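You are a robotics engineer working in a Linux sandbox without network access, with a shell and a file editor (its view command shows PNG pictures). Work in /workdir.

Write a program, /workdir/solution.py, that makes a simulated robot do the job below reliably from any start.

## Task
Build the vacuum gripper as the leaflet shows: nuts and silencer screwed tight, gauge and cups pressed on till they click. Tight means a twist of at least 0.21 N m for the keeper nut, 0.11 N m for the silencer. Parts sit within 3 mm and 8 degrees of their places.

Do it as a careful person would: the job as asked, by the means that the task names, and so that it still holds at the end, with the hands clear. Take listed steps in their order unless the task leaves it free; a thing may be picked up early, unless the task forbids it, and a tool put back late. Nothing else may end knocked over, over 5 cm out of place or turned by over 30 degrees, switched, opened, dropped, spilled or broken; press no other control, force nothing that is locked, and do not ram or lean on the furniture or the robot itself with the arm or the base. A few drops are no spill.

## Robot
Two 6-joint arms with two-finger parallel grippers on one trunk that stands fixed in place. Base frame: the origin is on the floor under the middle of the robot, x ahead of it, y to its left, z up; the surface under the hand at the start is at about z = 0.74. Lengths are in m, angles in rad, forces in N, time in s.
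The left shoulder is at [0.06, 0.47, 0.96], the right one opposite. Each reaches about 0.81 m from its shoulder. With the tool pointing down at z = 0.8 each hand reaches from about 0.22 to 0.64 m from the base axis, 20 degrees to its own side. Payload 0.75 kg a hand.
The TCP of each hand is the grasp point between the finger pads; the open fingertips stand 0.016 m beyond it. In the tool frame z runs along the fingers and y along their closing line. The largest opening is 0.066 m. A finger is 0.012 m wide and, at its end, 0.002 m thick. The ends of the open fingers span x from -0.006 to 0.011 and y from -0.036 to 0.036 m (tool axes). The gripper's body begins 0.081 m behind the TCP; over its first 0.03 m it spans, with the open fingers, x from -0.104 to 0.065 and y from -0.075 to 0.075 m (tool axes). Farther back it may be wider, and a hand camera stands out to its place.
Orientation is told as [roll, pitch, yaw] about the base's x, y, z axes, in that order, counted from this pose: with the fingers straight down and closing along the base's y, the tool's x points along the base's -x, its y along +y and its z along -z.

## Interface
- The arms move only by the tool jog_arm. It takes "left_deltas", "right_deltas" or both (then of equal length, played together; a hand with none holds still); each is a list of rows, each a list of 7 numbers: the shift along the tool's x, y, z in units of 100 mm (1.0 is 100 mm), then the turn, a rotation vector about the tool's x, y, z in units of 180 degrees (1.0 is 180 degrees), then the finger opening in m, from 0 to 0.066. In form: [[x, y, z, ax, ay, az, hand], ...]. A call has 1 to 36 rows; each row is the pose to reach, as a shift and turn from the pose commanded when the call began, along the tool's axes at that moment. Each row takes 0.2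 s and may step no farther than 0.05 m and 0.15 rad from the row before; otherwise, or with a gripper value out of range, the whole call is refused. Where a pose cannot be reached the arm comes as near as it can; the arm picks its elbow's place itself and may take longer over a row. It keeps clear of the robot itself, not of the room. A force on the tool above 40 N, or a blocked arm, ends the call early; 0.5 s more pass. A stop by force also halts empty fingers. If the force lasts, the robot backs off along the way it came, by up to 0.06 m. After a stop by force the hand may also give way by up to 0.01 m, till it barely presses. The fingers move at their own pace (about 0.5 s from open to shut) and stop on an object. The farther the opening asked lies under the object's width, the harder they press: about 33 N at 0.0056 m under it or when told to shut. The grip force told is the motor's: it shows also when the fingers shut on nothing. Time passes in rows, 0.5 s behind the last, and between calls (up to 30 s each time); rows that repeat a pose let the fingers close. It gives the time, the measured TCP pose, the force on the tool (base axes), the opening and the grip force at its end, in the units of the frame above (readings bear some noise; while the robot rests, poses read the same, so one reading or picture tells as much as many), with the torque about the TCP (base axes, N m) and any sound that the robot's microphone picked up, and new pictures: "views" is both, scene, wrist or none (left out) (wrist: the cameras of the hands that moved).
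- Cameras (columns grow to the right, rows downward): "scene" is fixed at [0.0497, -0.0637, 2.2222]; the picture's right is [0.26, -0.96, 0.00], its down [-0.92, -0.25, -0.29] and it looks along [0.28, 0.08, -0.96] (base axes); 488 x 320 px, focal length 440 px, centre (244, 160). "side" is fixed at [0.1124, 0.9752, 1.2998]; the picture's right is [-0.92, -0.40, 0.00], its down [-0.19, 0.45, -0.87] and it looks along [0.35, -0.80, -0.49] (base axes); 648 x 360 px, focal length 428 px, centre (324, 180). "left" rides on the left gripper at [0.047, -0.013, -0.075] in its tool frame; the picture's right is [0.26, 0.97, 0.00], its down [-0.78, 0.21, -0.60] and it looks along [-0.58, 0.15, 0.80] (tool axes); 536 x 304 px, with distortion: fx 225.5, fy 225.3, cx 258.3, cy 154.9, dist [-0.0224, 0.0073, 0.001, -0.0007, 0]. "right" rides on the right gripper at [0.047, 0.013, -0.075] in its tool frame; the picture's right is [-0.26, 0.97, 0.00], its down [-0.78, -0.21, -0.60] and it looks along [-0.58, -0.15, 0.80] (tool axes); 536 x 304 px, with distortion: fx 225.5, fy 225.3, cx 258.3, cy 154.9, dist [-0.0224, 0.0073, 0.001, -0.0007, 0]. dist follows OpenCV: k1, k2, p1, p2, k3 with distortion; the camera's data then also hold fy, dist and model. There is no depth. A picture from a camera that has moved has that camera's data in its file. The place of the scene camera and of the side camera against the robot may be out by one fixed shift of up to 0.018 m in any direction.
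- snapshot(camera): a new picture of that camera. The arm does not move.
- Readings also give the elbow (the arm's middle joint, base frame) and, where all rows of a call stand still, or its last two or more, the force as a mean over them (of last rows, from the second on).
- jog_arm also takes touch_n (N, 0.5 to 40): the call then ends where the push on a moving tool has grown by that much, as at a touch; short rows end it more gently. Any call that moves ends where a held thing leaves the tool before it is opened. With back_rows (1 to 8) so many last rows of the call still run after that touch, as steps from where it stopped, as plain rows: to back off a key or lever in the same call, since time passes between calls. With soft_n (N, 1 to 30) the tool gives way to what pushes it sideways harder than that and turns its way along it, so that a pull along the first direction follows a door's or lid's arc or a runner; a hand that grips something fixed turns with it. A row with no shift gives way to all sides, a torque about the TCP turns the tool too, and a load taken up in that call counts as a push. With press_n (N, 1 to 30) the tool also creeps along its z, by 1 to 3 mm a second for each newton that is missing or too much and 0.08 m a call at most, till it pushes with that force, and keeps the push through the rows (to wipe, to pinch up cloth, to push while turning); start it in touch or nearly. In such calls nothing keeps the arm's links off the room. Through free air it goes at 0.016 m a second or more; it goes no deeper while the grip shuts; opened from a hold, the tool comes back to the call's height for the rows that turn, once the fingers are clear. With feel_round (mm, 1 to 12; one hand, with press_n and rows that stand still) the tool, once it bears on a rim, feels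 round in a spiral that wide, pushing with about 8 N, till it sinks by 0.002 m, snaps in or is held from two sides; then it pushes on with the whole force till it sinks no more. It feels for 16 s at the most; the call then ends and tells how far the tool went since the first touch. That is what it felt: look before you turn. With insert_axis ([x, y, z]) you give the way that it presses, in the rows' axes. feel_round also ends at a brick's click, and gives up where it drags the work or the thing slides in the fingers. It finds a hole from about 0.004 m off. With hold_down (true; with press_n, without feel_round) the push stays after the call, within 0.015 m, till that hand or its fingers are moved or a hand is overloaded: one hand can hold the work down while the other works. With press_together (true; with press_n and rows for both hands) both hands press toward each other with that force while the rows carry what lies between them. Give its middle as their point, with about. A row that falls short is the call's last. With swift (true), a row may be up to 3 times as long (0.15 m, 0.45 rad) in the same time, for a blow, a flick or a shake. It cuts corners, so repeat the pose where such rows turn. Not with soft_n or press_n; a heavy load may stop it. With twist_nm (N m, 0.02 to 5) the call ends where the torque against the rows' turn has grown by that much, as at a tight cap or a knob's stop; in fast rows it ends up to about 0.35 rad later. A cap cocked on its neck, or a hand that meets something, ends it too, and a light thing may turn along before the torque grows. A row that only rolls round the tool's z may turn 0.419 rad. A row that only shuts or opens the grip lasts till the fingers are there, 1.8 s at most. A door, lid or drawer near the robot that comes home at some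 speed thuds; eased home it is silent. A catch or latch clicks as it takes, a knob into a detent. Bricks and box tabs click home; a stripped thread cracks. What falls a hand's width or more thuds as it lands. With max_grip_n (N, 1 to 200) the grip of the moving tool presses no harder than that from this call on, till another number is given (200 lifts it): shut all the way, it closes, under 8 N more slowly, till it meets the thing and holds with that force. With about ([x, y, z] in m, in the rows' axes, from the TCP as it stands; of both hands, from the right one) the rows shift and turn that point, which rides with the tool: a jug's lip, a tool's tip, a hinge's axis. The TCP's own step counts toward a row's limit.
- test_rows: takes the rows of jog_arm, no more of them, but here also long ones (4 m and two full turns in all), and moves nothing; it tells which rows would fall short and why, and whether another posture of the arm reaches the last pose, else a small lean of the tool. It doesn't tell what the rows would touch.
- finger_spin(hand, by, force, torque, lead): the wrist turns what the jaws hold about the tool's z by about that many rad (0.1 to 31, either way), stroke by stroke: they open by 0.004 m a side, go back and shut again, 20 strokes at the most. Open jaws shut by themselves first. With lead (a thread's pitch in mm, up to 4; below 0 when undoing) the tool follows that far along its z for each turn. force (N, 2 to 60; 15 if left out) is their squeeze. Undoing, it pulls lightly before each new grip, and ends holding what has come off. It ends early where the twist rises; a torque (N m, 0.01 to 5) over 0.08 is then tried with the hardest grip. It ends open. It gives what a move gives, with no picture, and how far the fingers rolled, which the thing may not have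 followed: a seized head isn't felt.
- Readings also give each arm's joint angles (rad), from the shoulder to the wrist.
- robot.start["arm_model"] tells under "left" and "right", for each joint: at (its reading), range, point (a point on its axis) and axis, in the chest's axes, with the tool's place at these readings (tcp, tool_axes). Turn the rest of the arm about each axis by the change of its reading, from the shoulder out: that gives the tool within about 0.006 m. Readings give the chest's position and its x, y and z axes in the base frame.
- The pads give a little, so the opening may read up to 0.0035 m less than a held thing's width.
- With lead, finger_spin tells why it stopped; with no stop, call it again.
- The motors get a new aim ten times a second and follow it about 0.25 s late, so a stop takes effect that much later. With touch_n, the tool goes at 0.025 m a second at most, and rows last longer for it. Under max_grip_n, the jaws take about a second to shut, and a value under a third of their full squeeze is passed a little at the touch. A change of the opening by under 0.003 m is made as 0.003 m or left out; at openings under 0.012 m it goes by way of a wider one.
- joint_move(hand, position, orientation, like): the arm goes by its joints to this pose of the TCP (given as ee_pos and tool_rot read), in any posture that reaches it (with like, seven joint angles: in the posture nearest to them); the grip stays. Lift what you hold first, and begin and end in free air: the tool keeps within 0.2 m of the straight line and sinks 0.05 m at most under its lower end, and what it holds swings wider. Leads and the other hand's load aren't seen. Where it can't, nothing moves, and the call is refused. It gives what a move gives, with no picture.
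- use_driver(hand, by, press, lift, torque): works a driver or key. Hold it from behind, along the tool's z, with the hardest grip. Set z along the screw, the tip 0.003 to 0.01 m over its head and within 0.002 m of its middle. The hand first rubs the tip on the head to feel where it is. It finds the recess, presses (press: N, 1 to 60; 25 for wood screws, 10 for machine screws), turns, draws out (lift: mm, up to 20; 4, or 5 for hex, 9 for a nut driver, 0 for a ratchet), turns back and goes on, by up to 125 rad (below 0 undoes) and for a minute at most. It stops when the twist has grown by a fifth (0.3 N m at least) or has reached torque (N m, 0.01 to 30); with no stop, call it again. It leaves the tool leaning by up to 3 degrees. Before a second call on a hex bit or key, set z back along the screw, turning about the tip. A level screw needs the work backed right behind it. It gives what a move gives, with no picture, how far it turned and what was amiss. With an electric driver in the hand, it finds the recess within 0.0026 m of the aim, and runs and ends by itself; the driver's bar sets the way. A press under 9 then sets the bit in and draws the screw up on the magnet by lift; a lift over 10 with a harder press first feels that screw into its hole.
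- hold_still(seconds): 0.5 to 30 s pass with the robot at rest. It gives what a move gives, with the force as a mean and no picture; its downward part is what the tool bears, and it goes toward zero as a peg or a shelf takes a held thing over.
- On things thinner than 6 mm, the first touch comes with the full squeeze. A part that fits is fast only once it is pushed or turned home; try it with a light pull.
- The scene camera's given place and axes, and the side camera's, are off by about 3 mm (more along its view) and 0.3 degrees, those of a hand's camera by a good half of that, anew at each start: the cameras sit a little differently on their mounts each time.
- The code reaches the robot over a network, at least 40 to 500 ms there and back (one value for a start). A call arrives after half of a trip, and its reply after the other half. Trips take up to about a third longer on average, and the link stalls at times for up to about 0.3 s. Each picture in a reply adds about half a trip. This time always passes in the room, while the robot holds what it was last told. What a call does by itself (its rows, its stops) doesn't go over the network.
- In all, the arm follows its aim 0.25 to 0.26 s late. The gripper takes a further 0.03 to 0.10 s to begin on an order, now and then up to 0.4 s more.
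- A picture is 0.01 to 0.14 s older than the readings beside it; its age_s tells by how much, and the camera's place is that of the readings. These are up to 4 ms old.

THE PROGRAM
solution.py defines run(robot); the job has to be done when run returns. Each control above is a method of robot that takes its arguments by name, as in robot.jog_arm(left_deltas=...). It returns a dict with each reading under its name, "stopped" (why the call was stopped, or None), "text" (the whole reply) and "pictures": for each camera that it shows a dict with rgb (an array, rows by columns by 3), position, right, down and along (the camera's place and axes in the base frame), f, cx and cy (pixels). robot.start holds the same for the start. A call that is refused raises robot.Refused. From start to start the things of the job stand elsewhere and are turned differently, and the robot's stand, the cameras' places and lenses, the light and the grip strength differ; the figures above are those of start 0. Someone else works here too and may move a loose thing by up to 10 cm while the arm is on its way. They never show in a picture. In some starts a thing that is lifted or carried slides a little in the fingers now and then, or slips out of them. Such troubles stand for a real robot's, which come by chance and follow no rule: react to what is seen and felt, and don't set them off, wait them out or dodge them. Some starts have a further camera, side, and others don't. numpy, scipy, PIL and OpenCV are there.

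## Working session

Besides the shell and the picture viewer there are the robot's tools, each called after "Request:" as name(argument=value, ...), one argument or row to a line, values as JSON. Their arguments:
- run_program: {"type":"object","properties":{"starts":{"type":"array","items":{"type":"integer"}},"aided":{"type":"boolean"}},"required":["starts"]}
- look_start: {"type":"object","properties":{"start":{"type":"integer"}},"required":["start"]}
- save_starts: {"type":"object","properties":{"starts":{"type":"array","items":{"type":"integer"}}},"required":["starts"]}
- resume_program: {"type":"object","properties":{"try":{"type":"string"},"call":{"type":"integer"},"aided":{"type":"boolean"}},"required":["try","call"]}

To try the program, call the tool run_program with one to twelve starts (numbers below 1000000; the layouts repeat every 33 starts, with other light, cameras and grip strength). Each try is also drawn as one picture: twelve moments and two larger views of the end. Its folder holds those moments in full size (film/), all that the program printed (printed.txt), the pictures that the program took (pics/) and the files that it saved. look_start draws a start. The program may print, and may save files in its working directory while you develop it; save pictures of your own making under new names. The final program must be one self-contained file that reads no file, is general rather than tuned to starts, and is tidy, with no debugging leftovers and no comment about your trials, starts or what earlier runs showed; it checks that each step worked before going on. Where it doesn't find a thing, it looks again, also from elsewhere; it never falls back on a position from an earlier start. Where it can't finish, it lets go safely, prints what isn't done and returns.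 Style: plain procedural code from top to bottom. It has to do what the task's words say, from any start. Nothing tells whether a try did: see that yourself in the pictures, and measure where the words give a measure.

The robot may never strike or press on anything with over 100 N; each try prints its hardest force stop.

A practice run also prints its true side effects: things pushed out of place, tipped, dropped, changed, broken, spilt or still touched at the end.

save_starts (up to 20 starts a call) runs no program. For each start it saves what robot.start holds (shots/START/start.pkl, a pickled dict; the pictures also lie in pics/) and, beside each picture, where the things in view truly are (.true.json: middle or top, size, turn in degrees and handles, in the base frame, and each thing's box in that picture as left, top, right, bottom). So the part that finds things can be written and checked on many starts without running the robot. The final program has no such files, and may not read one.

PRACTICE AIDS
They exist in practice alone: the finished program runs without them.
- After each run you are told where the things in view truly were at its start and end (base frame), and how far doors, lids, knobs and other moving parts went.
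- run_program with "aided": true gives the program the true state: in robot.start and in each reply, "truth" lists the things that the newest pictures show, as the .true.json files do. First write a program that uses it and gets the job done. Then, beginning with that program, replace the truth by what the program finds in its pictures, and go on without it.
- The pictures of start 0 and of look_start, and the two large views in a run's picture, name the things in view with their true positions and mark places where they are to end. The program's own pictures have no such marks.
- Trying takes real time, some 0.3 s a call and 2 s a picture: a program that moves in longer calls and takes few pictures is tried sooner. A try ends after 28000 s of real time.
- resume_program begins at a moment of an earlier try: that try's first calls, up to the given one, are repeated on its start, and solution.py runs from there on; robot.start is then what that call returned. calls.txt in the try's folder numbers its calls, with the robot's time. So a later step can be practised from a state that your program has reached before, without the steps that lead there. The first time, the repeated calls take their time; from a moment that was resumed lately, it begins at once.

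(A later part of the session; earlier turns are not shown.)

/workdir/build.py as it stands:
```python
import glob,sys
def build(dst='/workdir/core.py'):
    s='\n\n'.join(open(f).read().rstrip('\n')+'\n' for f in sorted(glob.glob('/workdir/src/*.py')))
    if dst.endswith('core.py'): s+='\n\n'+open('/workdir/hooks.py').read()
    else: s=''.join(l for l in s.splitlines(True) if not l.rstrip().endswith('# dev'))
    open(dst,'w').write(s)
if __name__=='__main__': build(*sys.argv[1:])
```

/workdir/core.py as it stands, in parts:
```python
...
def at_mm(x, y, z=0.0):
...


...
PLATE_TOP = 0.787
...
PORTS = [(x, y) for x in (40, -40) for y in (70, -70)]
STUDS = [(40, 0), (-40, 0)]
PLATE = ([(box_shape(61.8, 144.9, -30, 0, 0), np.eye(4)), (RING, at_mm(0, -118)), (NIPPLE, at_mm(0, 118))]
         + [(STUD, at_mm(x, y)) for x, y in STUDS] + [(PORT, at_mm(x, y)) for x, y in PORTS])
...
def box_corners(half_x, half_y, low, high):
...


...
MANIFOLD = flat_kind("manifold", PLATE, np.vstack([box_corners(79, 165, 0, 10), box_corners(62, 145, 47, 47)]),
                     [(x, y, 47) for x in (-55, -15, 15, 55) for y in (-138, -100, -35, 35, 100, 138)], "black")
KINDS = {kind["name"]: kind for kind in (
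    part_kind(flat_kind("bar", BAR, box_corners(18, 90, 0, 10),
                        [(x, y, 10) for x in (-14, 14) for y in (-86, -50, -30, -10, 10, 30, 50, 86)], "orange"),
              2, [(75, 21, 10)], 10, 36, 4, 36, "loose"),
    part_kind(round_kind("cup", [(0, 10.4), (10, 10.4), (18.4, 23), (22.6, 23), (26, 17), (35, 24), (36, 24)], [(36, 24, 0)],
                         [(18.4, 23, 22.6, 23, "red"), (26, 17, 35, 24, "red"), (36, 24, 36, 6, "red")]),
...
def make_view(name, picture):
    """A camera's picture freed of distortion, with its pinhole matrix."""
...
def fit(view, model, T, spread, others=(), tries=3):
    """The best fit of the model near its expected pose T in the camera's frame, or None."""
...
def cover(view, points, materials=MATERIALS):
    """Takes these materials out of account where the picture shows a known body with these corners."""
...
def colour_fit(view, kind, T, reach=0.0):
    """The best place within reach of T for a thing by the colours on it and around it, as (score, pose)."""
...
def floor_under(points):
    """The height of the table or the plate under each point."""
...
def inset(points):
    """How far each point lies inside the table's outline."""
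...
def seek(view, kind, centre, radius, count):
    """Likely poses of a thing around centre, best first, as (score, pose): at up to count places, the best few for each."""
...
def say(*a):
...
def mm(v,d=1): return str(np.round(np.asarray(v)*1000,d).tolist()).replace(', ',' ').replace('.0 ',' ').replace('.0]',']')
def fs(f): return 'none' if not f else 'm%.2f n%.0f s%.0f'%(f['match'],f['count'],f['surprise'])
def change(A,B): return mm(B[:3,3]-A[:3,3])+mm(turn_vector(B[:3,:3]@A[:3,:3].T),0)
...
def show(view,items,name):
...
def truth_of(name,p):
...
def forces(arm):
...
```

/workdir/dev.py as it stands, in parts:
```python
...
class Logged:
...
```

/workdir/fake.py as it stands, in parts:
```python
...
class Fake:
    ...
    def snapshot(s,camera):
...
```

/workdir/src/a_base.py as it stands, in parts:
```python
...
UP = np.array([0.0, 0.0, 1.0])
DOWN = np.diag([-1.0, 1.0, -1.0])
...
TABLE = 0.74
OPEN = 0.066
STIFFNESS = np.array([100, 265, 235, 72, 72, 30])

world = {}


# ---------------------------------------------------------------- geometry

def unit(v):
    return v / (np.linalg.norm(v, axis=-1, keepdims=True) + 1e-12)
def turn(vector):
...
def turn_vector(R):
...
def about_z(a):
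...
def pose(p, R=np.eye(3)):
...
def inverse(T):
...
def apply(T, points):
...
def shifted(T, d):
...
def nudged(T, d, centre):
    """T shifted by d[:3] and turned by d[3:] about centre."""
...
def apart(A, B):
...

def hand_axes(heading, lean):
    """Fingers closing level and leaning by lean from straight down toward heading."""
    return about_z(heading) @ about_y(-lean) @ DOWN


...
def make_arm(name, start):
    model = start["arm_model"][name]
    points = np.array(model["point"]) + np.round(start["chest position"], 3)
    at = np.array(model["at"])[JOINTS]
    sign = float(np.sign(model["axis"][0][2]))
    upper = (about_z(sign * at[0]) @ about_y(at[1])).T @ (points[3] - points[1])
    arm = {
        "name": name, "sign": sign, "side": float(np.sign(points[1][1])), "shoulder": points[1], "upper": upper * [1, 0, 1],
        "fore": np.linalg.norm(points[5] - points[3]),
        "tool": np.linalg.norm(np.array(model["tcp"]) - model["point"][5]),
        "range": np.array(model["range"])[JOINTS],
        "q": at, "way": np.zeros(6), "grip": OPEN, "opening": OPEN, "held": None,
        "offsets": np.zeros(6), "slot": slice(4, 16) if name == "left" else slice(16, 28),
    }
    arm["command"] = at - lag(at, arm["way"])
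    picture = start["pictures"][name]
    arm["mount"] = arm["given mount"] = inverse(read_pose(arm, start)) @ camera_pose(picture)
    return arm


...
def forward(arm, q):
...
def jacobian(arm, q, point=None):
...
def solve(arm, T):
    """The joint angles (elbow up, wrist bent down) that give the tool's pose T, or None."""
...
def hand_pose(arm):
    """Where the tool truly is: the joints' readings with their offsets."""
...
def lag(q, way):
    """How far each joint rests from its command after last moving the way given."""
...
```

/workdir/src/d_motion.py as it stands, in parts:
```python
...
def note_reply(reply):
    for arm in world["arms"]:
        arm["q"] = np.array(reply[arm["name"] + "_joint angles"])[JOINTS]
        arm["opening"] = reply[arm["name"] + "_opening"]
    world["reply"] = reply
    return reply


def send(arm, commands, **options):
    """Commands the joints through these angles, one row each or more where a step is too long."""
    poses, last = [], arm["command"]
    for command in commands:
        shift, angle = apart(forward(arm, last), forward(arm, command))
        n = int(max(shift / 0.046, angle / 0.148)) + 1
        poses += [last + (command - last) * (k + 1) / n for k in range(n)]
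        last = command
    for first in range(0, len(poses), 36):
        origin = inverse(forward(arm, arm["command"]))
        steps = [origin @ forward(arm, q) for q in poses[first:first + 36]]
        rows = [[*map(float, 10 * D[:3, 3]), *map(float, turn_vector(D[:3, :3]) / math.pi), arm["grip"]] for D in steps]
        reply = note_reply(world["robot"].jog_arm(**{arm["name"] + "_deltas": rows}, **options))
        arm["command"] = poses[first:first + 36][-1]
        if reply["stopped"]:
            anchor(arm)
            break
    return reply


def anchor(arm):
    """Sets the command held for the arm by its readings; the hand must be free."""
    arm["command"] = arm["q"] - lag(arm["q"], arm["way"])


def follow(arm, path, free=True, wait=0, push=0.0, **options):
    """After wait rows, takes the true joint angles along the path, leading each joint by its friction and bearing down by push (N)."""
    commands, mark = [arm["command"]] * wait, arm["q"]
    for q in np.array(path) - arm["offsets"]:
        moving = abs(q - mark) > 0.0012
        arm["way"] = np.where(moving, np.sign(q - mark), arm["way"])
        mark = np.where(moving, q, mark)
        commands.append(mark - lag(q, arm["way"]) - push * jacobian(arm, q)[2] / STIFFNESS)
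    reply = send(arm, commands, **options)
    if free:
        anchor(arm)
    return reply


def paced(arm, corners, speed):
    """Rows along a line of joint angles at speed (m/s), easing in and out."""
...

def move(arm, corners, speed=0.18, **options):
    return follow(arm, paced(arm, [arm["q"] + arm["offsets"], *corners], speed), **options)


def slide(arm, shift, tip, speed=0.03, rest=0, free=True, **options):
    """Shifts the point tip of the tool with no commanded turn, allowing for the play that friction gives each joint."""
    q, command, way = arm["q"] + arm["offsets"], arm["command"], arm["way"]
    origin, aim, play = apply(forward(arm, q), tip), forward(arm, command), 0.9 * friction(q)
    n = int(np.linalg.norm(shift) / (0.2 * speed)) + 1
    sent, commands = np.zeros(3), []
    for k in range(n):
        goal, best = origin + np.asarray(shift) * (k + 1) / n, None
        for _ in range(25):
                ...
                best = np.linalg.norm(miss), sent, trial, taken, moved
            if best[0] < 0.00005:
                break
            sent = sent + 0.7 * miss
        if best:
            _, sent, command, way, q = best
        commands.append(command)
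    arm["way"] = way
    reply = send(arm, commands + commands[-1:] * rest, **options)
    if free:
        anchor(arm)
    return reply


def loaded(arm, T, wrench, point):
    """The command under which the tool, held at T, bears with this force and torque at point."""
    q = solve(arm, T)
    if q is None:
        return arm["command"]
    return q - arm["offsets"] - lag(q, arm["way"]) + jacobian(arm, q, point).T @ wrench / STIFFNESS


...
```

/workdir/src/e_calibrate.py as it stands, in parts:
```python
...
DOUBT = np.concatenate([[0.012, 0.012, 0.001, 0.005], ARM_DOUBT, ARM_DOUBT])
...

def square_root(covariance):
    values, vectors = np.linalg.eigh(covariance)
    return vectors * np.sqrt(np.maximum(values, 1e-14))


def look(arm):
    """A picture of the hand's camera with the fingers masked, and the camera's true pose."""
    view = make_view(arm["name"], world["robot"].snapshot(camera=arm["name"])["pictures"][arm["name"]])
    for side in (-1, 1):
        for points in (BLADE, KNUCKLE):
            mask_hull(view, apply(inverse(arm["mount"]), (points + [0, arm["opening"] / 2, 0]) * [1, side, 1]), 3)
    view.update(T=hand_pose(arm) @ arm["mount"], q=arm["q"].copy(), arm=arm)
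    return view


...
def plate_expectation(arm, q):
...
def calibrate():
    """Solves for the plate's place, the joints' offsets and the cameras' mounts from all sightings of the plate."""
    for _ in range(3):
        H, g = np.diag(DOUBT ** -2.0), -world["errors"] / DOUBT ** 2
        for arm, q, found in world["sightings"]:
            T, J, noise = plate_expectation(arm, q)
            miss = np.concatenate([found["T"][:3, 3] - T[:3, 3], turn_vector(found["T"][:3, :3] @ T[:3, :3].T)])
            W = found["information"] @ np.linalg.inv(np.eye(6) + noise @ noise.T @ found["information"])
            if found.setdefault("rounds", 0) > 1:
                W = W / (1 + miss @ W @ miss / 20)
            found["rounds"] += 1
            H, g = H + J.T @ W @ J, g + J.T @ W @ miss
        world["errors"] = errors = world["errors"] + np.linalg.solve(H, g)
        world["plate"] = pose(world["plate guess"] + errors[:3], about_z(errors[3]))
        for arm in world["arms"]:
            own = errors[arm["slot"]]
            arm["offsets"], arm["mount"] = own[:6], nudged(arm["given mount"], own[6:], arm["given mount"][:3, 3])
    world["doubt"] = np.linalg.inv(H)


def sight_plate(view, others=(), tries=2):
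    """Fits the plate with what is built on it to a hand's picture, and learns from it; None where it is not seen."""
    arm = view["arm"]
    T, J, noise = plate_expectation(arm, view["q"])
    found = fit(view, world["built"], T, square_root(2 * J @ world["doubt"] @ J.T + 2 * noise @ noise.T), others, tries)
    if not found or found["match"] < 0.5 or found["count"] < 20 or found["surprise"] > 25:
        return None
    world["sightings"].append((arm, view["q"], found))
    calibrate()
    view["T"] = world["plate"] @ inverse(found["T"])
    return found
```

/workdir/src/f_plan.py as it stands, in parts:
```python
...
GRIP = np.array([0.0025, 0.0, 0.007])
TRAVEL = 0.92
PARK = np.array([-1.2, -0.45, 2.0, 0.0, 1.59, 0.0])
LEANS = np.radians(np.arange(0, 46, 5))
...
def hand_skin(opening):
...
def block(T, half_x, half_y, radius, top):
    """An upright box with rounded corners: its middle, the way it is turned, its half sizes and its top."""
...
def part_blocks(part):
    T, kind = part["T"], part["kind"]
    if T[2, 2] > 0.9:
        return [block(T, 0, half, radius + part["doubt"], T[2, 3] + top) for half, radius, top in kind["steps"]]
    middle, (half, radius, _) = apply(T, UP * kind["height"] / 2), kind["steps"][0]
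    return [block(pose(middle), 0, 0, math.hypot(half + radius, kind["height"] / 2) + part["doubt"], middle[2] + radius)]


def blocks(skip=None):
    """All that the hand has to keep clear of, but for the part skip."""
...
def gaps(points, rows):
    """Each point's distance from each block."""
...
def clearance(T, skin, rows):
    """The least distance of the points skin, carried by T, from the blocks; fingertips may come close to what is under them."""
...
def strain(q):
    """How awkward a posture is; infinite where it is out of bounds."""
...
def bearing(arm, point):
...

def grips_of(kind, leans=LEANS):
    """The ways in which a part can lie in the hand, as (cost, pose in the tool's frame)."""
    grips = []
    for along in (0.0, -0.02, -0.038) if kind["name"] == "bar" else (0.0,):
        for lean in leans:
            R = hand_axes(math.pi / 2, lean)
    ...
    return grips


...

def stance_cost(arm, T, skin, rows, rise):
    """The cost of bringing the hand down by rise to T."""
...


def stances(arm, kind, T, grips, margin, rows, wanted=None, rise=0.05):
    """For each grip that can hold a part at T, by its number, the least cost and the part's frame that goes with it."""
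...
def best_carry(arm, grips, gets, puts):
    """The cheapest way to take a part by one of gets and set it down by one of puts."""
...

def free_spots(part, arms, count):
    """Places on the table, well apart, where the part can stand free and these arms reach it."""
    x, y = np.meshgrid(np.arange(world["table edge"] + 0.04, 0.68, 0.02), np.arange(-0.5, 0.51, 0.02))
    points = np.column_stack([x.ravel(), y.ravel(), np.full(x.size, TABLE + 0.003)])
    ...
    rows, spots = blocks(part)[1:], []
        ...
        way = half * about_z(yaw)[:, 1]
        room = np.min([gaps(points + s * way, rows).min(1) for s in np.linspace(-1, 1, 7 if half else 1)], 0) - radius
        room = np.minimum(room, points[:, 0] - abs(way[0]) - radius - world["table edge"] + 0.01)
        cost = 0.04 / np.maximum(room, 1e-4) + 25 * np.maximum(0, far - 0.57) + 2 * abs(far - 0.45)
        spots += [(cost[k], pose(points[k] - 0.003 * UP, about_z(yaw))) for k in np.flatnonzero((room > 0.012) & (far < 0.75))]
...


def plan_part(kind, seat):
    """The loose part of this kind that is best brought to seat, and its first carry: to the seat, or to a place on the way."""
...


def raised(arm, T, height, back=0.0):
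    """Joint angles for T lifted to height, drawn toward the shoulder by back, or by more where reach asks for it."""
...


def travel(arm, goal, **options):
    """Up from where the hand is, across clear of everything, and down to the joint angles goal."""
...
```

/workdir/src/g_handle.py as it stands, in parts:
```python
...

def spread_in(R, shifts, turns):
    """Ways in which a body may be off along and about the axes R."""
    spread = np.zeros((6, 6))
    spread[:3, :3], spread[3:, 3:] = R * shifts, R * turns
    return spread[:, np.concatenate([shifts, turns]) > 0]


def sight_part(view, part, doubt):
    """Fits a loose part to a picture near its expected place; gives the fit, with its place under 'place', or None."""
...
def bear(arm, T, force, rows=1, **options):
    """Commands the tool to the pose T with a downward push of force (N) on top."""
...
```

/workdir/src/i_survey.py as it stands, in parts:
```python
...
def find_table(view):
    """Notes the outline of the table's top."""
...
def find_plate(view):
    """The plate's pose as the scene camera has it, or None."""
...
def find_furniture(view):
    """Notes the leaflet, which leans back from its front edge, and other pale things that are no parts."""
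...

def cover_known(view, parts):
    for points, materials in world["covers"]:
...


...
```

```bash
cd /workdir; cp -r src /tmp/src_old; python - <<'E'
import re
def sub(f,a,b,n=1):
    s=open(f).read();assert s.count(a)>=1,(f,a);s=s.replace(a,b) if n==0 else s.replace(a,b,n);open(f,'w').write(s)
# ---- base
sub('src/a_base.py','world = {}\n','''world = {}


class Trouble(Exception):
    """A step went otherwise than planned."""
''')
sub('src/a_base.py','''def hand_axes(''','''def yaw_of(T):
    return math.atan2(T[1, 0], T[0, 0])


def upright(T):
    return T[2, 2] > 0.95


def hand_axes(''')
sub('src/a_base.py','''"opening": OPEN, "held": None,''','''"opening": OPEN, "held": None, "hold": 0.0,''')
s=open('src/a_base.py').read();s=re.sub(r'def between\(A, B, s\):.*?\n\n\n','',s,1,re.S);open('src/a_base.py','w').write(s)
# ---- motion
f='src/d_motion.py'
sub(f,'''    world["reply"] = reply
    return reply
''','''    world["reply"] = reply
    world["heard"] += str(reply.get("heard", ""))
    return reply


def take_picture(camera):
    reply = world["robot"].snapshot(camera=camera)
    world["heard"] += str(reply.get("heard", ""))
    return make_view(camera, reply["pictures"][camera])
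''')
sub(f,'''        if reply["stopped"]:
            anchor(arm)
            break
    return reply
''','''        if reply["stopped"]:
            say("STOP", reply["stopped"])  # dev
            anchor(arm)
        if arm["held"] and (arm["opening"] < arm["hold"] - 0.004 or "left the tool" in (reply["stopped"] or "")):
            raise Trouble("the %s slipped" % arm["held"]["kind"]["name"])
        if reply["stopped"]:
            break
    return reply
''')
sub(f,'''def follow(''','''def send_freely(arm, commands):
    """Sends commands on which the hand is to meet nothing."""
    reply = send(arm, commands)
    anchor(arm)
    if reply["stopped"]:
        raise Trouble("the %s arm met something" % arm["name"])
    return reply


def follow(''')
sub(f,'''    reply = send(arm, commands, **options)
    if free:
        anchor(arm)
    return reply
''','''    return send_freely(arm, commands) if free else send(arm, commands, **options)
''')
sub(f,'''    reply = send(arm, commands + commands[-1:] * rest, **options)
    if free:
        anchor(arm)
    return reply
''','''    return (send_freely if free else send)(arm, commands + commands[-1:] * rest)
''')
sub(f,'rest=0, free=True, **options):','rest=0, free=True):')
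sub(f,'''def move(arm, corners, speed=0.18, **options):
    return follow(arm, paced(arm, [arm["q"] + arm["offsets"], *corners], speed), **options)''','''def move(arm, corners, speed=0.18):
    return follow(arm, paced(arm, [arm["q"] + arm["offsets"], *corners], speed))''')
s=open(f).read();i=s.index('def loaded(')
s=s[:i]+'''def bear(arm, T, force, rows=1):
    """Commands the tool to the pose T with a downward push of force (N) on top."""
    q = solve(arm, T)
    if q is None:
        return world["reply"]
    arm["way"] = np.clip((q - arm["offsets"] - arm["q"]) / 0.001, -1, 1)
    return send(arm, [q - arm["offsets"] - lag(q, arm["way"]) - force * jacobian(arm, q, apply(T, GRIP))[2] / STIFFNESS] * rows)


def set_grip(arm, opening, rows=1):
    arm["grip"] = float(np.clip(opening, 0, OPEN))
    return send(arm, [arm["command"]] * rows)
'''
open(f,'w').write(s)
# ---- calibrate
f='src/e_calibrate.py'
sub(f,'''make_view(arm["name"], world["robot"].snapshot(camera=arm["name"])["pictures"][arm["name"]])''','take_picture(arm["name"])')
sub(f,'''pose(world["plate guess"] + errors[:3], about_z(errors[3]))''','''shifted(world["plate guess"] @ pose(np.zeros(3), about_z(errors[3])), errors[:3])''')
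sub(f,'''def square_root(''','''def spread_in(R, shifts, turns):
    """Ways in which a body may be off along and about the axes R."""
    spread = np.zeros((6, 6))
    spread[:3, :3], spread[3:, 3:] = R * shifts, R * turns
    return spread[:, np.concatenate([shifts, turns]) > 0]


def square_root(''')
s=open(f).read();i=s.index('def sight_plate(')
s=s[:i]+'''def move_plate(T):
    """Takes note that the plate, with all on it, now stands at T."""
    say("PLATE MOVED", change(world["plate"], T))  # dev
    back = inverse(world["plate"])
    for _, _, found in world["sightings"]:
        found["T"] = found["T"] @ back @ T
    for part in world["parts"]:
        if part["T"] is not None and floor_under(part["T"][:3, 3]) > TABLE:
            part["T"] = T @ back @ part["T"]
    world["plate guess"], world["plate"] = T @ back @ world["plate guess"], T


def sight_plate(view, others=(), tries=2):
    """Fits the plate with what is built on it to a hand's picture, and learns from it; None where it is not seen."""
    arm = view["arm"]
    T, J, noise = plate_expectation(arm, view["q"])
    spread = square_root(2 * J @ world["doubt"] @ J.T + 2 * noise @ noise.T)
    found = fit(view, world["built"], T, spread, others, tries)
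    seen = found and found["match"] > 0.5 and found["count"] > 20 and found["surprise"] < 25
    if not seen and arm.get("learnt"):
        say("  plate", fs(found))  # dev
        pushed = spread_in(view["T"][:3, :3].T, [0.004, 0.004, 0], [0, 0, 0.025])
        wide = fit(view, world["built"], T, square_root(spread @ spread.T + pushed @ pushed.T), others, 4)
        seen = wide and wide["match"] > max(0.55, found["match"] + 0.12 if found else 0) and wide["count"] > 40
        if seen:
            found, moved = wide, view["T"] @ wide["T"]
            move_plate(pose([*moved[:2, 3], world["plate"][2, 3]], about_z(yaw_of(moved))))
    if not seen:
        return None
    world["sightings"].append((arm, view["q"], found))
    calibrate()
    view["T"] = world["plate"] @ inverse(found["T"])
    return found
'''
open(f,'w').write(s)
# ---- plan
f='src/f_plan.py'
sub(f,'    if T[2, 2] > 0.9:\n        return [block(T, 0, half','    if upright(T):\n        return [block(T, 0, half')
s=open(f).read();i=s.index('def grips_of(');j=s.index('def stance_cost(')
s=s[:i]+'''def tip_drop(lean):
    """How far the fingertips reach below the point of grip, with a little to spare."""
    return 0.009 * math.cos(lean) + 0.0075 * abs(math.sin(lean)) + 0.001


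def grip_at(point, lean):
    R = hand_axes(math.pi / 2, lean)
    return inverse(pose(point - R @ GRIP, R))


def grips_of(kind):
    """The ways in which the hand can hold an upright part, as (cost, the part's pose in the tool's frame)."""
    return [(lean ** 2 - 25 * along, grip_at([0, along, max(kind["hold"], tip_drop(lean))], lean))
            for along in ((0.0,) if kind["round"] else (0.0, -0.02, -0.038)) for lean in LEANS]


def side_grips(kind):
    """The ways in which the hand can hold a part that lies, or that it is to lay down or turn over."""
    if not kind["round"]:
        return grips_of(kind)
    grips, hold = [], min(kind["hold"], kind["height"] - 0.005)
    for lean in np.radians([35, 40, 45, 50, 55, 70, 90, 110, 125, 130, 135, 140, 145]):
        over = max(0.0, tip_drop(lean - math.pi / 2) - kind["width"] / 2)
        grips += [(0.0, grip_at([0, -side * over, hold], side * lean)) for side in (1, -1)]
    return grips


def alike(arm, kind, T):
    """The frames that give the same part as T does, with their x level."""
    if not kind["round"]:
        return [T, T @ pose(np.zeros(3), about_z(math.pi))]
    if abs(T[2, 2]) > 0.95:
        stand = np.eye(3) if T[2, 2] > 0 else DOWN
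        return [pose(T[:3, 3], about_z(bearing(arm, T[:3, 3]) + a) @ stand) for a in np.radians(np.arange(-270, 90, 10))]
    x = unit(np.cross(UP, T[:3, 2]))
    frames = [pose(T[:3, 3], np.column_stack([s * x, np.cross(T[:3, 2], s * x), T[:3, 2]])) for s in (1, -1)]
    return frames + [frame @ pose(kind["height"] * UP, DOWN) for frame in frames if kind["even"]]


'''+s[j:]
s=s.replace('''np.arange(world["table edge"] + 0.04, 0.68, 0.02)''','np.arange(0.22, 0.68, 0.02)')
s=s.replace('''        room = np.min([gaps(points + s * way, rows).min(1) for s in np.linspace(-1, 1, 7 if half else 1)], 0) - radius
        room = np.minimum(room, points[:, 0] - abs(way[0]) - radius - world["table edge"] + 0.01)
''','''        room = np.min([np.minimum(gaps(points + s * way, rows).min(1), inset(points + s * way) + 0.005)
                       for s in np.linspace(-1, 1, 7 if half else 1)], 0) - radius
''')
i=s.index('def plan_part(');j=s.index('def raised(')
s=s[:i]+'''def arc_of(arm, kind, seat, grip, rows):
    """The widest turn that the hand can give a part on its seat with this grip, and the part's frame where it begins."""
    skin, frames = hand_skin(kind["width"] + 0.016), alike(arm, kind, seat)[::-1]
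    best, run = (0.0, None), 0
    for k, frame in enumerate(frames):
        tool = frame @ inverse(grip)
        q = solve(arm, tool)
        free = strain(q) < math.inf and q[2] > 0.66 and q[4] > 0.45 and solve(arm, shifted(tool, 0.05 * UP)) is not None
        run = run + 1 if free and clearance(tool, skin, rows) > 0.005 else 0
        if run > 2 and (run - 1) * math.radians(10) > best[0]:
            best = (run - 1) * math.radians(10), frames[k + 1 - run]
    return min(best[0], 3.8), best[1]


def seat_stances(arm, kind, seat, grips, rows):
    """As stances, for a part that is brought to its seat; one with a thread needs room to turn."""
    if kind["joint"] != "thread":
        return stances(arm, kind, seat, grips, 0.008, rows, rise=kind["entry"] + 0.025)
    arcs = [arc_of(arm, kind, seat, grip, rows) for _, grip in grips]
    return {number: (1.0 / arc, frame) for number, (arc, frame) in enumerate(arcs) if arc}


def plan_part(loose, seat):
    """Of these upright parts, the one that is best brought to seat, and its first carry: to the seat, or to a place on the way."""
    kind, arms = loose[0]["kind"], world["arms"]
    grips, plans = grips_of(kind), []
    puts = [seat_stances(arm, kind, seat, grips, blocks(loose[0] if len(loose) == 1 else None)) for arm in arms]
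    gets = [[stances(arm, kind, part["T"], grips, 0.02, blocks(part)) for arm in arms] for part in loose]
    for part, own in zip(loose, gets):
        plans += [dict(best_carry(arm, grips, get, put), part=part, final=True) for arm, get, put in zip(arms, own, puts)]
    if min(plan["cost"] for plan in plans) > 3.0:
        least = lambda options: min((cost + grips[n][0] for n, (cost, _) in options.items()), default=math.inf)
        pairs = [(least(get) + least(put), k, i, j) for k, own in enumerate(gets) for i, get in enumerate(own) for j, put in enumerate(puts)]
        for cost, k, i, j in sorted(pairs)[:2]:
            part, rows = loose[k], blocks(loose[k])
            for spot in free_spots(part, [arms[i], arms[j]], 8 if kind["round"] else 24) if cost < math.inf else ():
                second = best_carry(arms[j], grips, stances(arms[j], kind, spot, grips, 0.02, rows, puts[j]), puts[j])
                if second["cost"] < math.inf:
                    first = best_carry(arms[i], grips, gets[k][i], stances(arms[i], kind, spot, grips, 0.012, rows, gets[k][i]))
                    plans.append(dict(first, cost=first["cost"] + second["cost"] + 1.0, part=part, final=False))
    return cheapest(plans)


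def plan_righting(part):
    """A carry that stands a fallen part up, or else lays it down so that the next carry can."""
    kind, rows = part["kind"], blocks(part)
    grips, plans = side_grips(kind), []
    lying = [rest for rest in kind["rests"] if abs(rest[2, 2]) < 0.1]
    lying = [rest for rest in lying if rest[2, 2] < lying[0][2, 2] + 1e-6 and rest[2, 2] > lying[0][2, 2] - 1e-6]
    for arm in world["arms"]:
        gets = stances(arm, kind, part["T"], grips, 0.016, rows)
        for spot in free_spots(part, [arm], 4) if gets else ():
            puts = stances(arm, kind, spot, grips, 0.012, rows)
            plans.append(best_carry(arm, grips, gets, puts))
            for T in [shifted(rest, spot[:3, 3]) for rest in lying] if plans[-1]["cost"] > 5 else ():
                between = stances(arm, kind, T, grips, 0.016, rows)
                first, second = best_carry(arm, grips, gets, between), best_carry(arm, grips, between, puts)
                plans.append(dict(first, cost=first["cost"] + second["cost"] + 2.0))
    return cheapest([dict(plan, part=part, final=False) for plan in plans])


'''+s[j:]
s=s.replace('''def free_spots(''','''def cheapest(plans):
    return min((plan for plan in plans if plan["cost"] < math.inf), key=lambda plan: plan["cost"], default=None)


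def free_spots(''')
i=s.index('def travel(')
s=s[:i]+'''def travel(arm, goal):
    """Up from where the hand is, across clear of everything, and down to the joint angles goal."""
    if goal is None:
        raise Trouble("a place is out of reach")
    here, there, rows = hand_pose(arm), forward(arm, goal), blocks(arm["held"])
    skin = hand_skin(max(arm["grip"], arm["opening"]))[::2]
    if arm["held"]:
        skin = np.vstack([skin, apply(arm["in hand"], arm["held"]["kind"]["corners"][::2]), apply(arm["in hand"], arm["held"]["kind"]["paint"][::4, :3])])
    wanted = min([0.025] + [clearance(forward(arm, raised(arm, T, TRAVEL)), skin, rows) - 0.002 for T in (here, there)])
    routes = []
    for height, back in ((TRAVEL - 0.05, 0), (TRAVEL, 0), (TRAVEL, 0.05), (TRAVEL + 0.04, 0.05), (TRAVEL + 0.04, 0.12), (TRAVEL + 0.09, 0.2)):
        level = min(height, TRAVEL)
        corners = [raised(arm, here, level), raised(arm, here, height, back), raised(arm, there, height, back), raised(arm, there, level)]
        way = np.vstack([np.linspace(a, b, int(abs(a - b).max() / 0.05) + 2) for a, b in zip(corners, corners[1:])])
        routes.append((min(clearance(forward(arm, q), skin, rows) for q in way) - 0.008 * (height < TRAVEL), level, corners))
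        if routes[-1][0] > wanted:
            break
    _, level, corners = max(routes, key=lambda route: route[0])
    rising = [raised(arm, here, z) for z in np.arange(here[2, 3] + 0.025, level, 0.025)]
    sinking = [raised(arm, there, z) for z in np.arange(there[2, 3] + 0.025, level, 0.025)]
    return move(arm, rising + corners + sinking[::-1] + [goal])


def parked(arm):
    return abs(arm["q"] + arm["offsets"] - PARK).max() < 0.2


def make_way(arm=None):
    """Parks all arms but this one."""
    for other in world["arms"]:
        if other is not arm and not parked(other):
            travel(other, PARK)
'''
open(f,'w').write(s)
E
git mv 2>/dev/null; mv src/i_survey.py src/g_survey.py; rm src/g_handle.py src/h_screw.py
cat > src/h_handle.py <<'E'
# --------------------------------------------------------- taking and placing

def sight_held(view):
    """Fits the held part to the picture, first as it was gripped and then as if it had slid, and notes how it lies."""
    arm = view["arm"]
    back, kind = inverse(arm["mount"]), arm["held"]["kind"]
    T, fits = back @ arm["in hand"], []
    for shift, angle, tries in ((0.0007, 0.005, 0), (0.0025, 0.06, 3), (0.005, 0.15, 4)):
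        if len(fits) < 2 or max(f["match"] if f else 0 for f in fits) < 0.45:
            spread = spread_in(back[:3, :3], [shift, 0.0008, shift], [0.004, angle, 0.004])
            spread[:3] += np.cross(spread[3:].T, T[:3, 3] - apply(back, GRIP)).T
            fits.append(fit(view, kind["model"], T, spread, (), tries))
    found = max(zip(fits, (0, 0.12, 0.15)), key=lambda f: f[0]["match"] - f[1] if f[0] else 0)[0]
    say("  held", *["%s |" % fs(f) for f in fits], "SLID" * (found is not fits[0]), found and change(arm["in hand"], arm["mount"] @ found["T"]))  # dev
    if found and found["match"] > 0.42:
        arm["in hand"] = arm["mount"] @ found["T"]
        return found
    return None


def held_pose(arm):
    return hand_pose(arm) @ arm["in hand"]


def steer(arm, T, tip, slack):
    """Brings the tool's point tip to its place under T, and turns the tool only where it is off by more than slack."""
    here = hand_pose(arm)
    if apart(here, T)[1] > slack and solve(arm, T) is not None:
        return move(arm, [solve(arm, T)], 0.06)
    return slide(arm, apply(T, tip) - apply(here, tip), tip, rest=1)


def approach(arm, part, frame, grip):
    """Brings the open hand round a part, by sight."""
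    kind, back = part["kind"], inverse(grip)
    make_way(arm)
    part["T"], arm["grip"] = frame, min(OPEN, kind["width"] + 0.02)
    travel(arm, raised(arm, frame @ back, (frame @ back)[2, 3] + 0.045))
    rise, doubt = 0.045, 0.005
    for _ in range(7):
        view = look(arm)
        found = sight_part(view, part, [part["T"]], doubt)
        if found:
            part.update(T=found["place"], seen=True)
        elif rise:
            recognise(view, part, part["T"][:3, 3], 0.03) or give_up_place(part)
            raise Trouble("the %s is not as it was seen" % kind["name"])
        if apart(part["T"], frame)[0] > 0.012:
            raise Trouble("the %s has moved" % kind["name"])
        goal, doubt = part["T"] @ back, 0.001
        miss, askew = apply(goal, GRIP) - apply(hand_pose(arm), GRIP), apart(hand_pose(arm), goal)[1]
        say("approach", kind["name"], "miss", mm(miss), "turn", mm(askew, 0), "off", mm((part["T"] - frame)[:3, 3]))  # dev
        if np.linalg.norm(miss) < 0.0013:
            break
        if rise < 0.04 or askew < 0.05:
            rise = 0.018 if rise > 0.04 else 0.0
        steer(arm, shifted(goal, rise * UP), GRIP, 0.05 if rise > 0.04 else 1)


def close_on(arm, part):
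    """Shuts the fingers, which square the part between them."""
    kind = part["kind"]
    set_grip(arm, 0)
    if arm["opening"] > kind["width"] + 0.003:
        set_grip(arm, 0, 3)
    say("closed", mm(arm["opening"]))  # dev
    if not -0.005 < arm["opening"] - kind["width"] < 0.003:
        part["seen"] = False
        raise Trouble("the fingers did not close on the %s" % kind["name"])
    lies = inverse(hand_pose(arm)) @ part["T"]
    x, z = np.array([0, np.sign(lies[1, 0]), 0]), unit(lies[:3, 2] * [1, 0, 1])
    R, pinch = np.column_stack([x, np.cross(z, x), z]), apply(inverse(lies), GRIP) * [0, 1, 1]
    arm["in hand"] = pose(GRIP - R @ pinch, R)
    arm["held"], arm["hold"], part["T"] = part, arm["opening"], None


def take(carry):
    """Grips a loose part as planned and lifts it."""
    arm, part = carry["arm"], carry["part"]
    approach(arm, part, carry["from"], carry["grip"])
    close_on(arm, part)
    slide(arm, 0.03 * UP, GRIP, 0.06)
    sight_held(look(arm))


def let_go(arm, T, margin):
    """Opens the hand on the part at T and rises from it."""
    part, arm["held"] = arm["held"], None
    part.update(T=T, seen=False)
    set_grip(arm, arm["opening"] + margin + 0.001)
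    anchor(arm)
    slide(arm, 0.03 * UP, GRIP, 0.06)


def set_down(arm, frame):
    """Puts the held part on the table, as frame has it."""
    part = arm["held"]
    corners = part["kind"]["corners"]
    above = frame @ inverse(arm["in hand"])
    travel(arm, raised(arm, above, above[2, 3] + 0.02))
    sight_held(look(arm))
    if apart(held_pose(arm), frame)[1] > 0.06:
        steer(arm, shifted(frame, 0.02 * UP) @ inverse(arm["in hand"]), GRIP, 0)
    for clear, speed, free in ((0.004, 0.03, True), (-0.003, 0.015, False)):
        lowest = min(apply(held_pose(arm), corners)[:, 2].min(), apply(hand_pose(arm), hand_skin(arm["opening"]))[:, 2].min() + 0.002)
        slide(arm, free * (frame - held_pose(arm))[:3, 3] * [1, 1, 0] + (TABLE + clear - lowest) * UP, GRIP, speed, rest=1, free=free)
    say("set down", mm(held_pose(arm)[:3, 3]), mm(held_pose(arm)[:3, 2], 0), *forces(arm))  # dev
    T = shifted(frame, (held_pose(arm) - frame)[:3, 3] * [1, 1, 0])
    let_go(arm, T, 0.012)
    view = look(arm)
    found = sight_part(view, part, [T], 0.003)
    if found:
        part.update(T=found["place"], seen=True)
    elif not recognise(view, part, T[:3, 3], 0.08):
        give_up_place(part)


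def put_away(arm):
    """Sets the held part down at the best free place, as near to upright as the hand can turn it."""
    part, grips = arm["held"], [(0.0, arm["in hand"])]
    kind, rows = part["kind"], blocks()
    for rests in (kind["rests"][:1], kind["rests"][1:]):
        spots = [spot @ rest for spot in free_spots(part, [arm], 8) for rest in rests]
        puts = [put for spot in spots for put in stances(arm, kind, spot, grips, 0.012, rows).values()]
        if puts:
            return set_down(arm, min(puts, key=lambda put: put[0] + 3 * np.linalg.norm((put[1] - hand_pose(arm))[:2, 3]))[1])
    T = held_pose(arm)
    spot = min(free_spots(part, [arm], 8), key=lambda spot: np.linalg.norm((spot - T)[:2, 3]))
    R = about_z(bearing(arm, spot[:3, 3]) - bearing(arm, T[:3, 3])) @ T[:3, :3]
    return set_down(arm, pose(spot[:3, 3] - UP * (kind["corners"] @ R[2]).min(), R))


def recover():
    """Frees the hands after a trouble."""
    for arm in world["arms"]:
        part, arm["held"] = arm["held"], None
        if part and set_grip(arm, 0, 3) and arm["opening"] > 0.004:
            arm["held"], arm["hold"] = part, arm["opening"]
            put_away(arm)
        elif part:
            part.update(T=None, seen=False, hint=held_pose(arm)[:3, 3])
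            say("DROPPED", mm(part["hint"]))  # dev
        elif arm["grip"] == 0:
            set_grip(arm, arm["opening"] + 0.014)
        if not parked(arm) and hand_pose(arm)[2, 3] < TRAVEL:
            slide(arm, 0.03 * UP, GRIP, 0.06, free=False)
            anchor(arm)
E
cat > src/i_fit.py <<'E'
# ------------------------------------------------------- pushing and screwing

PUSH = {"loose": 8, "tight": 34, "snap": 36, "thread": 4}
PITCH = {"nut": 0.00125, "silencer": 0.0015}
TWIST = {"nut": 0.3, "silencer": 0.2}


def offer(arm, local):
    """Looks at the held part and the plate; gives the part's pose, the pose that it is to have, and whether both were seen."""
    view, kind = look(arm), arm["held"]["kind"]
    held = sight_held(view)
    T = inverse(arm["mount"]) @ arm["in hand"]
    found = sight_plate(view, [(shape, T @ place) for shape, place in kind["model"]] + loose_bodies(view))
    show(view, [(kind["model"], T)] + ([(world["built"], found["T"])] if found else []), "offer")  # dev
    goal, T = held_pose(arm) @ inverse(view["T"] @ T) @ world["plate"] @ local, held_pose(arm)
    if kind["round"]:
        goal = goal @ pose(np.zeros(3), about_z(yaw_of(inverse(goal) @ T)))
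    say("offer", fs(found), "miss", mm(goal[:3, 3] - T[:3, 3]), "turn", mm(turn_vector(goal[:3, :3] @ T[:3, :3].T), 0), truth_of(kind["name"], T[:3, 3]))  # dev
    return T, goal, np.array([bool(held), bool(found)])


def line_up(arm, frame):
    """Brings the held part to just above where it enters its seat, frame; gives the tool's pose for the part when home."""
    kind, local = arm["held"]["kind"], inverse(world["plate"]) @ frame
    rise, slack = (0.018, 0.035) if kind["round"] else (0.028, 0.012)
    travel(arm, solve(arm, shifted(frame, (kind["entry"] + rise) * UP) @ inverse(arm["in hand"])))
    sightings = np.zeros(2)
    for k in range(10):
        T, goal, seen = offer(arm, local)
        sightings += seen
        if k > 0 and not sightings.all():
            raise Trouble("the %s is not seen" % ("plate" if sightings[0] else kind["name"]))
        if rise < 0.004 and np.linalg.norm((goal - T)[:2, 3]) < 0.0005 + 0.0001 * max(0, k - 4):
            break
        turning = k < 6 and apart(T, goal)[1] > slack * (1 if rise > 0.01 and k < 3 else 2.5)
        rise = max(rise, 0.012) if turning else 0.008 if rise > 0.01 else 0.003
        steer(arm, shifted(goal, (kind["entry"] + rise) * UP) @ inverse(arm["in hand"]), arm["in hand"][:3, 3], 0 if turning else 1)
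    return shifted(hand_pose(arm), (goal - held_pose(arm))[:3, 3])


def height_over(arm, home):
    return apply(hand_pose(arm), GRIP)[2] - apply(home, GRIP)[2]


def press(arm, home, limit):
    """Sinks along the upright line through the tool's pose home, pushing ever harder up to limit (N) where it is held up."""
    trim, height, force, still = np.zeros(3), height_over(arm, home), 2.0, 0
    snaps, world["heard"] = arm["held"]["kind"]["joint"] == "snap", ""
    for _ in range(70):
        off = (apply(hand_pose(arm), GRIP) - apply(home, GRIP)) * [1, 1, 0]
        trim = np.clip(trim - 0.5 * off, -0.003, 0.003)
        reply = bear(arm, shifted(home, (height - 0.0015) * UP + trim), force)
        sunk, height = height - height_over(arm, home), height_over(arm, home)
        say("press %.1f h" % force, mm(height), "d", change(shifted(home, height * UP), hand_pose(arm)), *forces(arm))  # dev
        still = still + 1 if sunk < 0.0002 else 0
        if reply["stopped"] or height < -0.004 or (force >= limit and still > 1) or (clicked() if snaps else height < 0.0012 and still > 2):
            break
        force = min(limit, force + float(np.clip(1.5 - 1000 * sunk, -1, 1.5)) + (0.1 * force if still else 0))
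    return not reply["stopped"]


def clicked():
    return "snap" in world["heard"] or "click" in world["heard"]


def push_home(arm, home):
    """Pushes the held part home, or to where its thread begins; gives whether it went so far."""
    part, foot = arm["held"], arm["in hand"][:3, 3]
    joint, entry = part["kind"]["joint"], part["kind"]["entry"]
    last = {"loose": 0.002, "thread": 0.009}.get(joint, entry - 0.003)
    for height in (max(entry - 0.005, last), last):
        if height_over(arm, home) > height + 0.002:
            slide(arm, (height - height_over(arm, home)) * UP, foot, 0.02, rest=1, free=False)
            say("entered", mm(height), mm(height_over(arm, home)), *forces(arm))  # dev
            if joint in ("loose", "thread") and height_over(arm, home) > height + 0.004:
                break
    steady = press(arm, home, PUSH[joint])
    height = height_over(arm, home)
    if steady and joint != "thread":
        bear(arm, shifted(home, height * UP), -1, 2)
    if joint == "snap":
        part["fast"] = clicked()
        if steady and not clicked() and height < 0.003:
            bear(arm, shifted(home, (height + 0.004) * UP), -3, 3)
            part["fast"] = height_over(arm, home) < height + 0.002
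            say("PULL", part["fast"], *forces(arm))  # dev
            bear(arm, shifted(home, height * UP), 1, 2)
    return height < {"loose": 0.003, "thread": 0.009}.get(joint, entry - 0.003) or not steady


def swing(arm, T, axis, angle, sink=0.0, pace=0.135, **options):
    """Turns the tool from T about the upright through axis while it sinks."""
    n = int(abs(angle) / pace) + 2
    steps = np.minimum(np.minimum(np.arange(n) + 0.6, n - np.arange(n) - 0.4), 1)
    path = [solve(arm, nudged(T, s * np.array([0, 0, -sink, 0, 0, angle]), axis)) for s in np.cumsum(steps) / steps.sum()]
    return follow(arm, [q for q in path if q is not None] or [arm["q"] + arm["offsets"]], **options)


def seat_held(arm, seat):
    """Brings the held part into its seat and lets it go there."""
    part = arm["held"]
    kind, local = part["kind"], inverse(world["plate"]) @ seat
    for _ in range(3):
        seat = world["plate"] @ local
        put = seat_stances(arm, kind, seat, [(0.0, arm["in hand"])], blocks()).get(0)
        if not put:
            raise Trouble("the %s cannot be seated as it lies in the hand" % kind["name"])
        home = line_up(arm, put[1])
        if push_home(arm, home):
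            break
        say("NOT IN")  # dev
        slide(arm, (kind["entry"] + 0.012 - height_over(arm, home)) * UP, GRIP, 0.04)
    else:
        raise Trouble("the %s does not go into its place" % kind["name"])
    height = height_over(arm, home)
    if kind["joint"] == "thread":
        arc = arc_of(arm, kind, seat, arm["in hand"], blocks())[0]
        swing(arm, shifted(home, height * UP), (home @ arm["in hand"])[:3, 3], -arc, pace=0.1, free=False, push=4, twist_nm=TWIST[kind["name"]])
    let_go(arm, shifted(world["plate"] @ local, max(0.0, height) * UP), 0.008)
    sight_seated(arm, part, local)


def sight_seated(arm, part, local):
    """Looks at a part just let go on its seat, from elsewhere too if need be."""
    view = look(arm)
    sight_plate(view, loose_bodies(view))
    found = sight_part(view, part, [part["T"], world["plate"] @ local], 0.001)
    if found:
        part.update(T=found["place"], seen=True)
    else:
        inspect(part)
    say("SEATED", part["kind"]["name"], part["T"] is not None and mm((inverse(world["plate"]) @ part["T"] - local)[:3, 3]), truth_of(part["kind"]["name"], (world["plate"] @ local)[:3, 3]))  # dev


def on_seat(part, seat):
    """Whether a part stands over its seat, no higher than where it enters."""
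    if part["T"] is None or not upright(part["T"]):
        return False
    x, y, z = apply(inverse(seat), part["T"][:3, 3])
    square = part["kind"]["round"] or abs(math.sin(yaw_of(part["T"]) - yaw_of(seat))) < 0.05
    return square and math.hypot(x, y) < 0.003 and -0.004 < z < part["kind"]["entry"] + 0.003


def is_home(part, seat, slack):
    return on_seat(part, seat) and part["T"][2, 3] < seat[2, 3] + slack and (part["kind"]["joint"] != "snap" or part.get("fast"))


def press_again(part, seat):
    """Grips a part where it stands on its seat, and pushes it home."""
    kind, local = part["kind"], inverse(world["plate"]) @ seat
    grips, rows, plans = grips_of(kind), blocks(part), []
    for arm in world["arms"]:
        plans.append(best_carry(arm, grips, stances(arm, kind, part["T"], grips, 0.02, rows), stances(arm, kind, seat, grips, 0.008, rows)))
    plan = cheapest(plans)
    if plan:
        arm = plan["arm"]
        approach(arm, part, plan["from"], plan["grip"])
        height = part["T"][2, 3] - seat[2, 3]
        close_on(arm, part)
        home = shifted(hand_pose(arm), -height * UP)
        push_home(arm, home)
        let_go(arm, shifted(seat, max(0.0, height_over(arm, home)) * UP), 0.008)
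        sight_seated(arm, part, local)


def screw_tight(part, seat):
    """Turns a part on its thread, stroke by stroke, till it stops two strokes in a row; gives whether it is down and tight."""
    kind, rows = part["kind"], blocks(part)
    pitch, twist = PITCH[kind["name"]] / (2 * math.pi), TWIST[kind["name"]]
    options = [(*arc_of(arm, kind, seat, grip, rows), cost + 0.5 * parked(arm), arm, grip) for arm in world["arms"] for cost, grip in grips_of(kind)]
    arc, frame, _, arm, grip = max(options, key=lambda option: option[0] - option[2] if option[0] else -math.inf)
    if not arc:
        return False
    say("SCREW", arm["name"], "arc %.2f" % arc, "lean %.0f" % math.degrees(math.acos(-grip[2, 2])))  # dev
    approach(arm, part, pose(part["T"][:3, 3], frame[:3, :3]), grip)
    first, total, looked, seated, stops = part["T"][2, 3], 0.0, 0.0, 0.0, 0
    while total < 50:
        start, arm["grip"] = hand_pose(arm), 0.0
        stroke, pace = (min(arc, 0.5), 0.05) if stops else (arc, 0.135)
        reply = swing(arm, start, part["T"][:3, 3], -stroke, pitch * stroke, pace, free=False, push=2, wait=1 + stops, twist_nm=twist)
        turned = (yaw_of(start) - yaw_of(hand_pose(arm)) + 0.5) % (2 * math.pi) - 0.5
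        gripped = abs(arm["opening"] - kind["width"]) < 0.005
        say("turned %.2f of %.2f total %.1f" % (turned, stroke, total + turned), *forces(arm))  # dev
        stops = stops + 1 if "torque" in (reply["stopped"] or "") else 0
        total += max(turned, 0.4)
        part["T"][2, 3] = max(seat[2, 3], part["T"][2, 3] - pitch * turned)
        arm["grip"] = kind["width"] + 0.016
        if reply["stopped"]:
            set_grip(arm, arm["grip"])
            anchor(arm)
            slide(arm, apply(part["T"], [0, 0, kind["hold"]]) - apply(hand_pose(arm), GRIP), GRIP, rest=1)
        goal = pose(part["T"][:3, 3], frame[:3, :3]) @ inverse(grip)
        swing(arm, nudged(goal, np.array([0, 0, 0, 0, 0, -turned]), part["T"][:3, 3]), part["T"][:3, 3], turned, wait=1)
        if total > looked + 3 or stops or not gripped:
            found = sight_part(look(arm), part, [part["T"]], 0.001)
            if found:
                part["T"][:3, 3] += 0.6 * (found["place"] - part["T"])[:3, 3]
                seated += (total - looked) * (part["T"][2, 3] < seat[2, 3] + 0.0007)
            elif not gripped:
                give_up_place(part)
                raise Trouble("the %s came off" % kind["name"])
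            looked = total
            say("  at", mm((part["T"] - seat)[:3, 3]), "seated %.1f" % seated, truth_of(kind["name"], seat[:3, 3]))  # dev
        down = part["T"][2, 3] < seat[2, 3] + 0.0022
        if (stops > 1 and down) or stops > 3 or seated > 14 or (total > 16 and not down and part["T"][2, 3] > first - 0.0012):
            break
        miss = apply(part["T"], [0, 0, kind["hold"]]) - apply(hand_pose(arm), GRIP)
        if np.linalg.norm(miss) > (0.0015 if stops else 0.003):
            slide(arm, miss, GRIP, rest=1)
    slide(arm, 0.03 * UP, GRIP, 0.06)
    return down and (stops > 1 or seated > 14)
E
cat > src/j_job.py <<'E'
# ------------------------------------------------------------------- the job

STEPS = [("cartridge", [(0, -118)]), ("filter", PORTS), ("stem", PORTS), ("bar", STUDS), ("nut", STUDS),
         ("gauge", [(0, 118)]), ("silencer", [(0, -118)]), ("cup", PORTS)]
PLATE_VIEWS = [(-0.02, 0.03, 0.19, 0.0, 0.0), (0.0, 0.08, 0.09, 0.1, 0.9), (0.0, -0.03, 0.09, 0.3, -0.3), (-0.01, 0.09, 0.07, -0.1, -0.7)]


def learn(arm):
    """Looks at the plate from several sides, which tells how far the arm's readings are off; gives whether they agreed."""
    make_way(arm)
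    for height in (0.0, 0.04, -0.02):
        seen, skin, rows = 0, hand_skin(OPEN), blocks()
        for x, y, z, lean, twist in PLATE_VIEWS:
            point = world["plate"][:3, 3] + [x, y * arm["side"], max(0.07, z + height)]
            inward = unit((arm["shoulder"] - point) * [1, 1, 0])
            poses = (pose(point + back * inward, hand_axes(bearing(arm, point) + twist * arm["side"], tilt))
                     for back in np.arange(0, 0.3, 0.02) for tilt in np.arange(lean, 0.46, 0.05))
            T = next((T for T in poses if stance_cost(arm, T, skin, rows, 0.03) < 1.8), None)
            if T is not None:
                travel(arm, solve(arm, T))
                found = sight_plate(look(arm), tries=6)
                seen += bool(found)
                say("learn", arm["name"], fs(found), mm(arm["offsets"], 0), mm(world["plate"][:3, 3]))  # dev
        arm["learnt"] = seen > 2
        if arm["learnt"]:
            return True
        world["sightings"] = [sighting for sighting in world["sightings"] if sighting[0] is not arm]
        calibrate()
    return False


def get_ready(robot):
    """Finds the table and the plate, and sets both arms and the scene camera true by the plate."""
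    world.update(robot=robot, arms=[make_arm(name, robot.start) for name in ("left", "right")], heard="", built=list(PLATE),
                 sightings=[], errors=np.zeros(len(DOUBT)), doubt=np.diag(DOUBT ** 2), empty=[], shift=np.zeros(3),
                 parts=[{"kind": kind, "T": None, "seen": False, "built": False} for kind in KINDS.values() for _ in range(kind["count"])])
    for arm in world["arms"]:
        move(arm, [raised(arm, hand_pose(arm), 0.97), PARK])
    for _ in range(3):
        view = take_picture("scene")
        find_table(view)
        plate = find_plate(view)
        if plate is not None:
            break
    else:
        raise Trouble("the plate is not found")
    view["T"] = shifted(view["T"], (PLATE_TOP - plate[2, 3]) * UP)
    world["plate"] = world["plate guess"] = pose([*plate[:2, 3], PLATE_TOP], plate[:3, :3])
    survey_scene(view)
    if not all(learn(arm) for arm in world["arms"]):
        raise Trouble("a hand's camera does not find the plate")
    world["shift"] = (world["plate"] - plate)[:3, 3]
    say("shift", mm(world["shift"]))  # dev
    for part in world["parts"]:
        part["T"] = None


def next_carry(kind, seat):
    """What to carry next toward this seat: a part that lies on the plate comes first, and fallen ones come last."""
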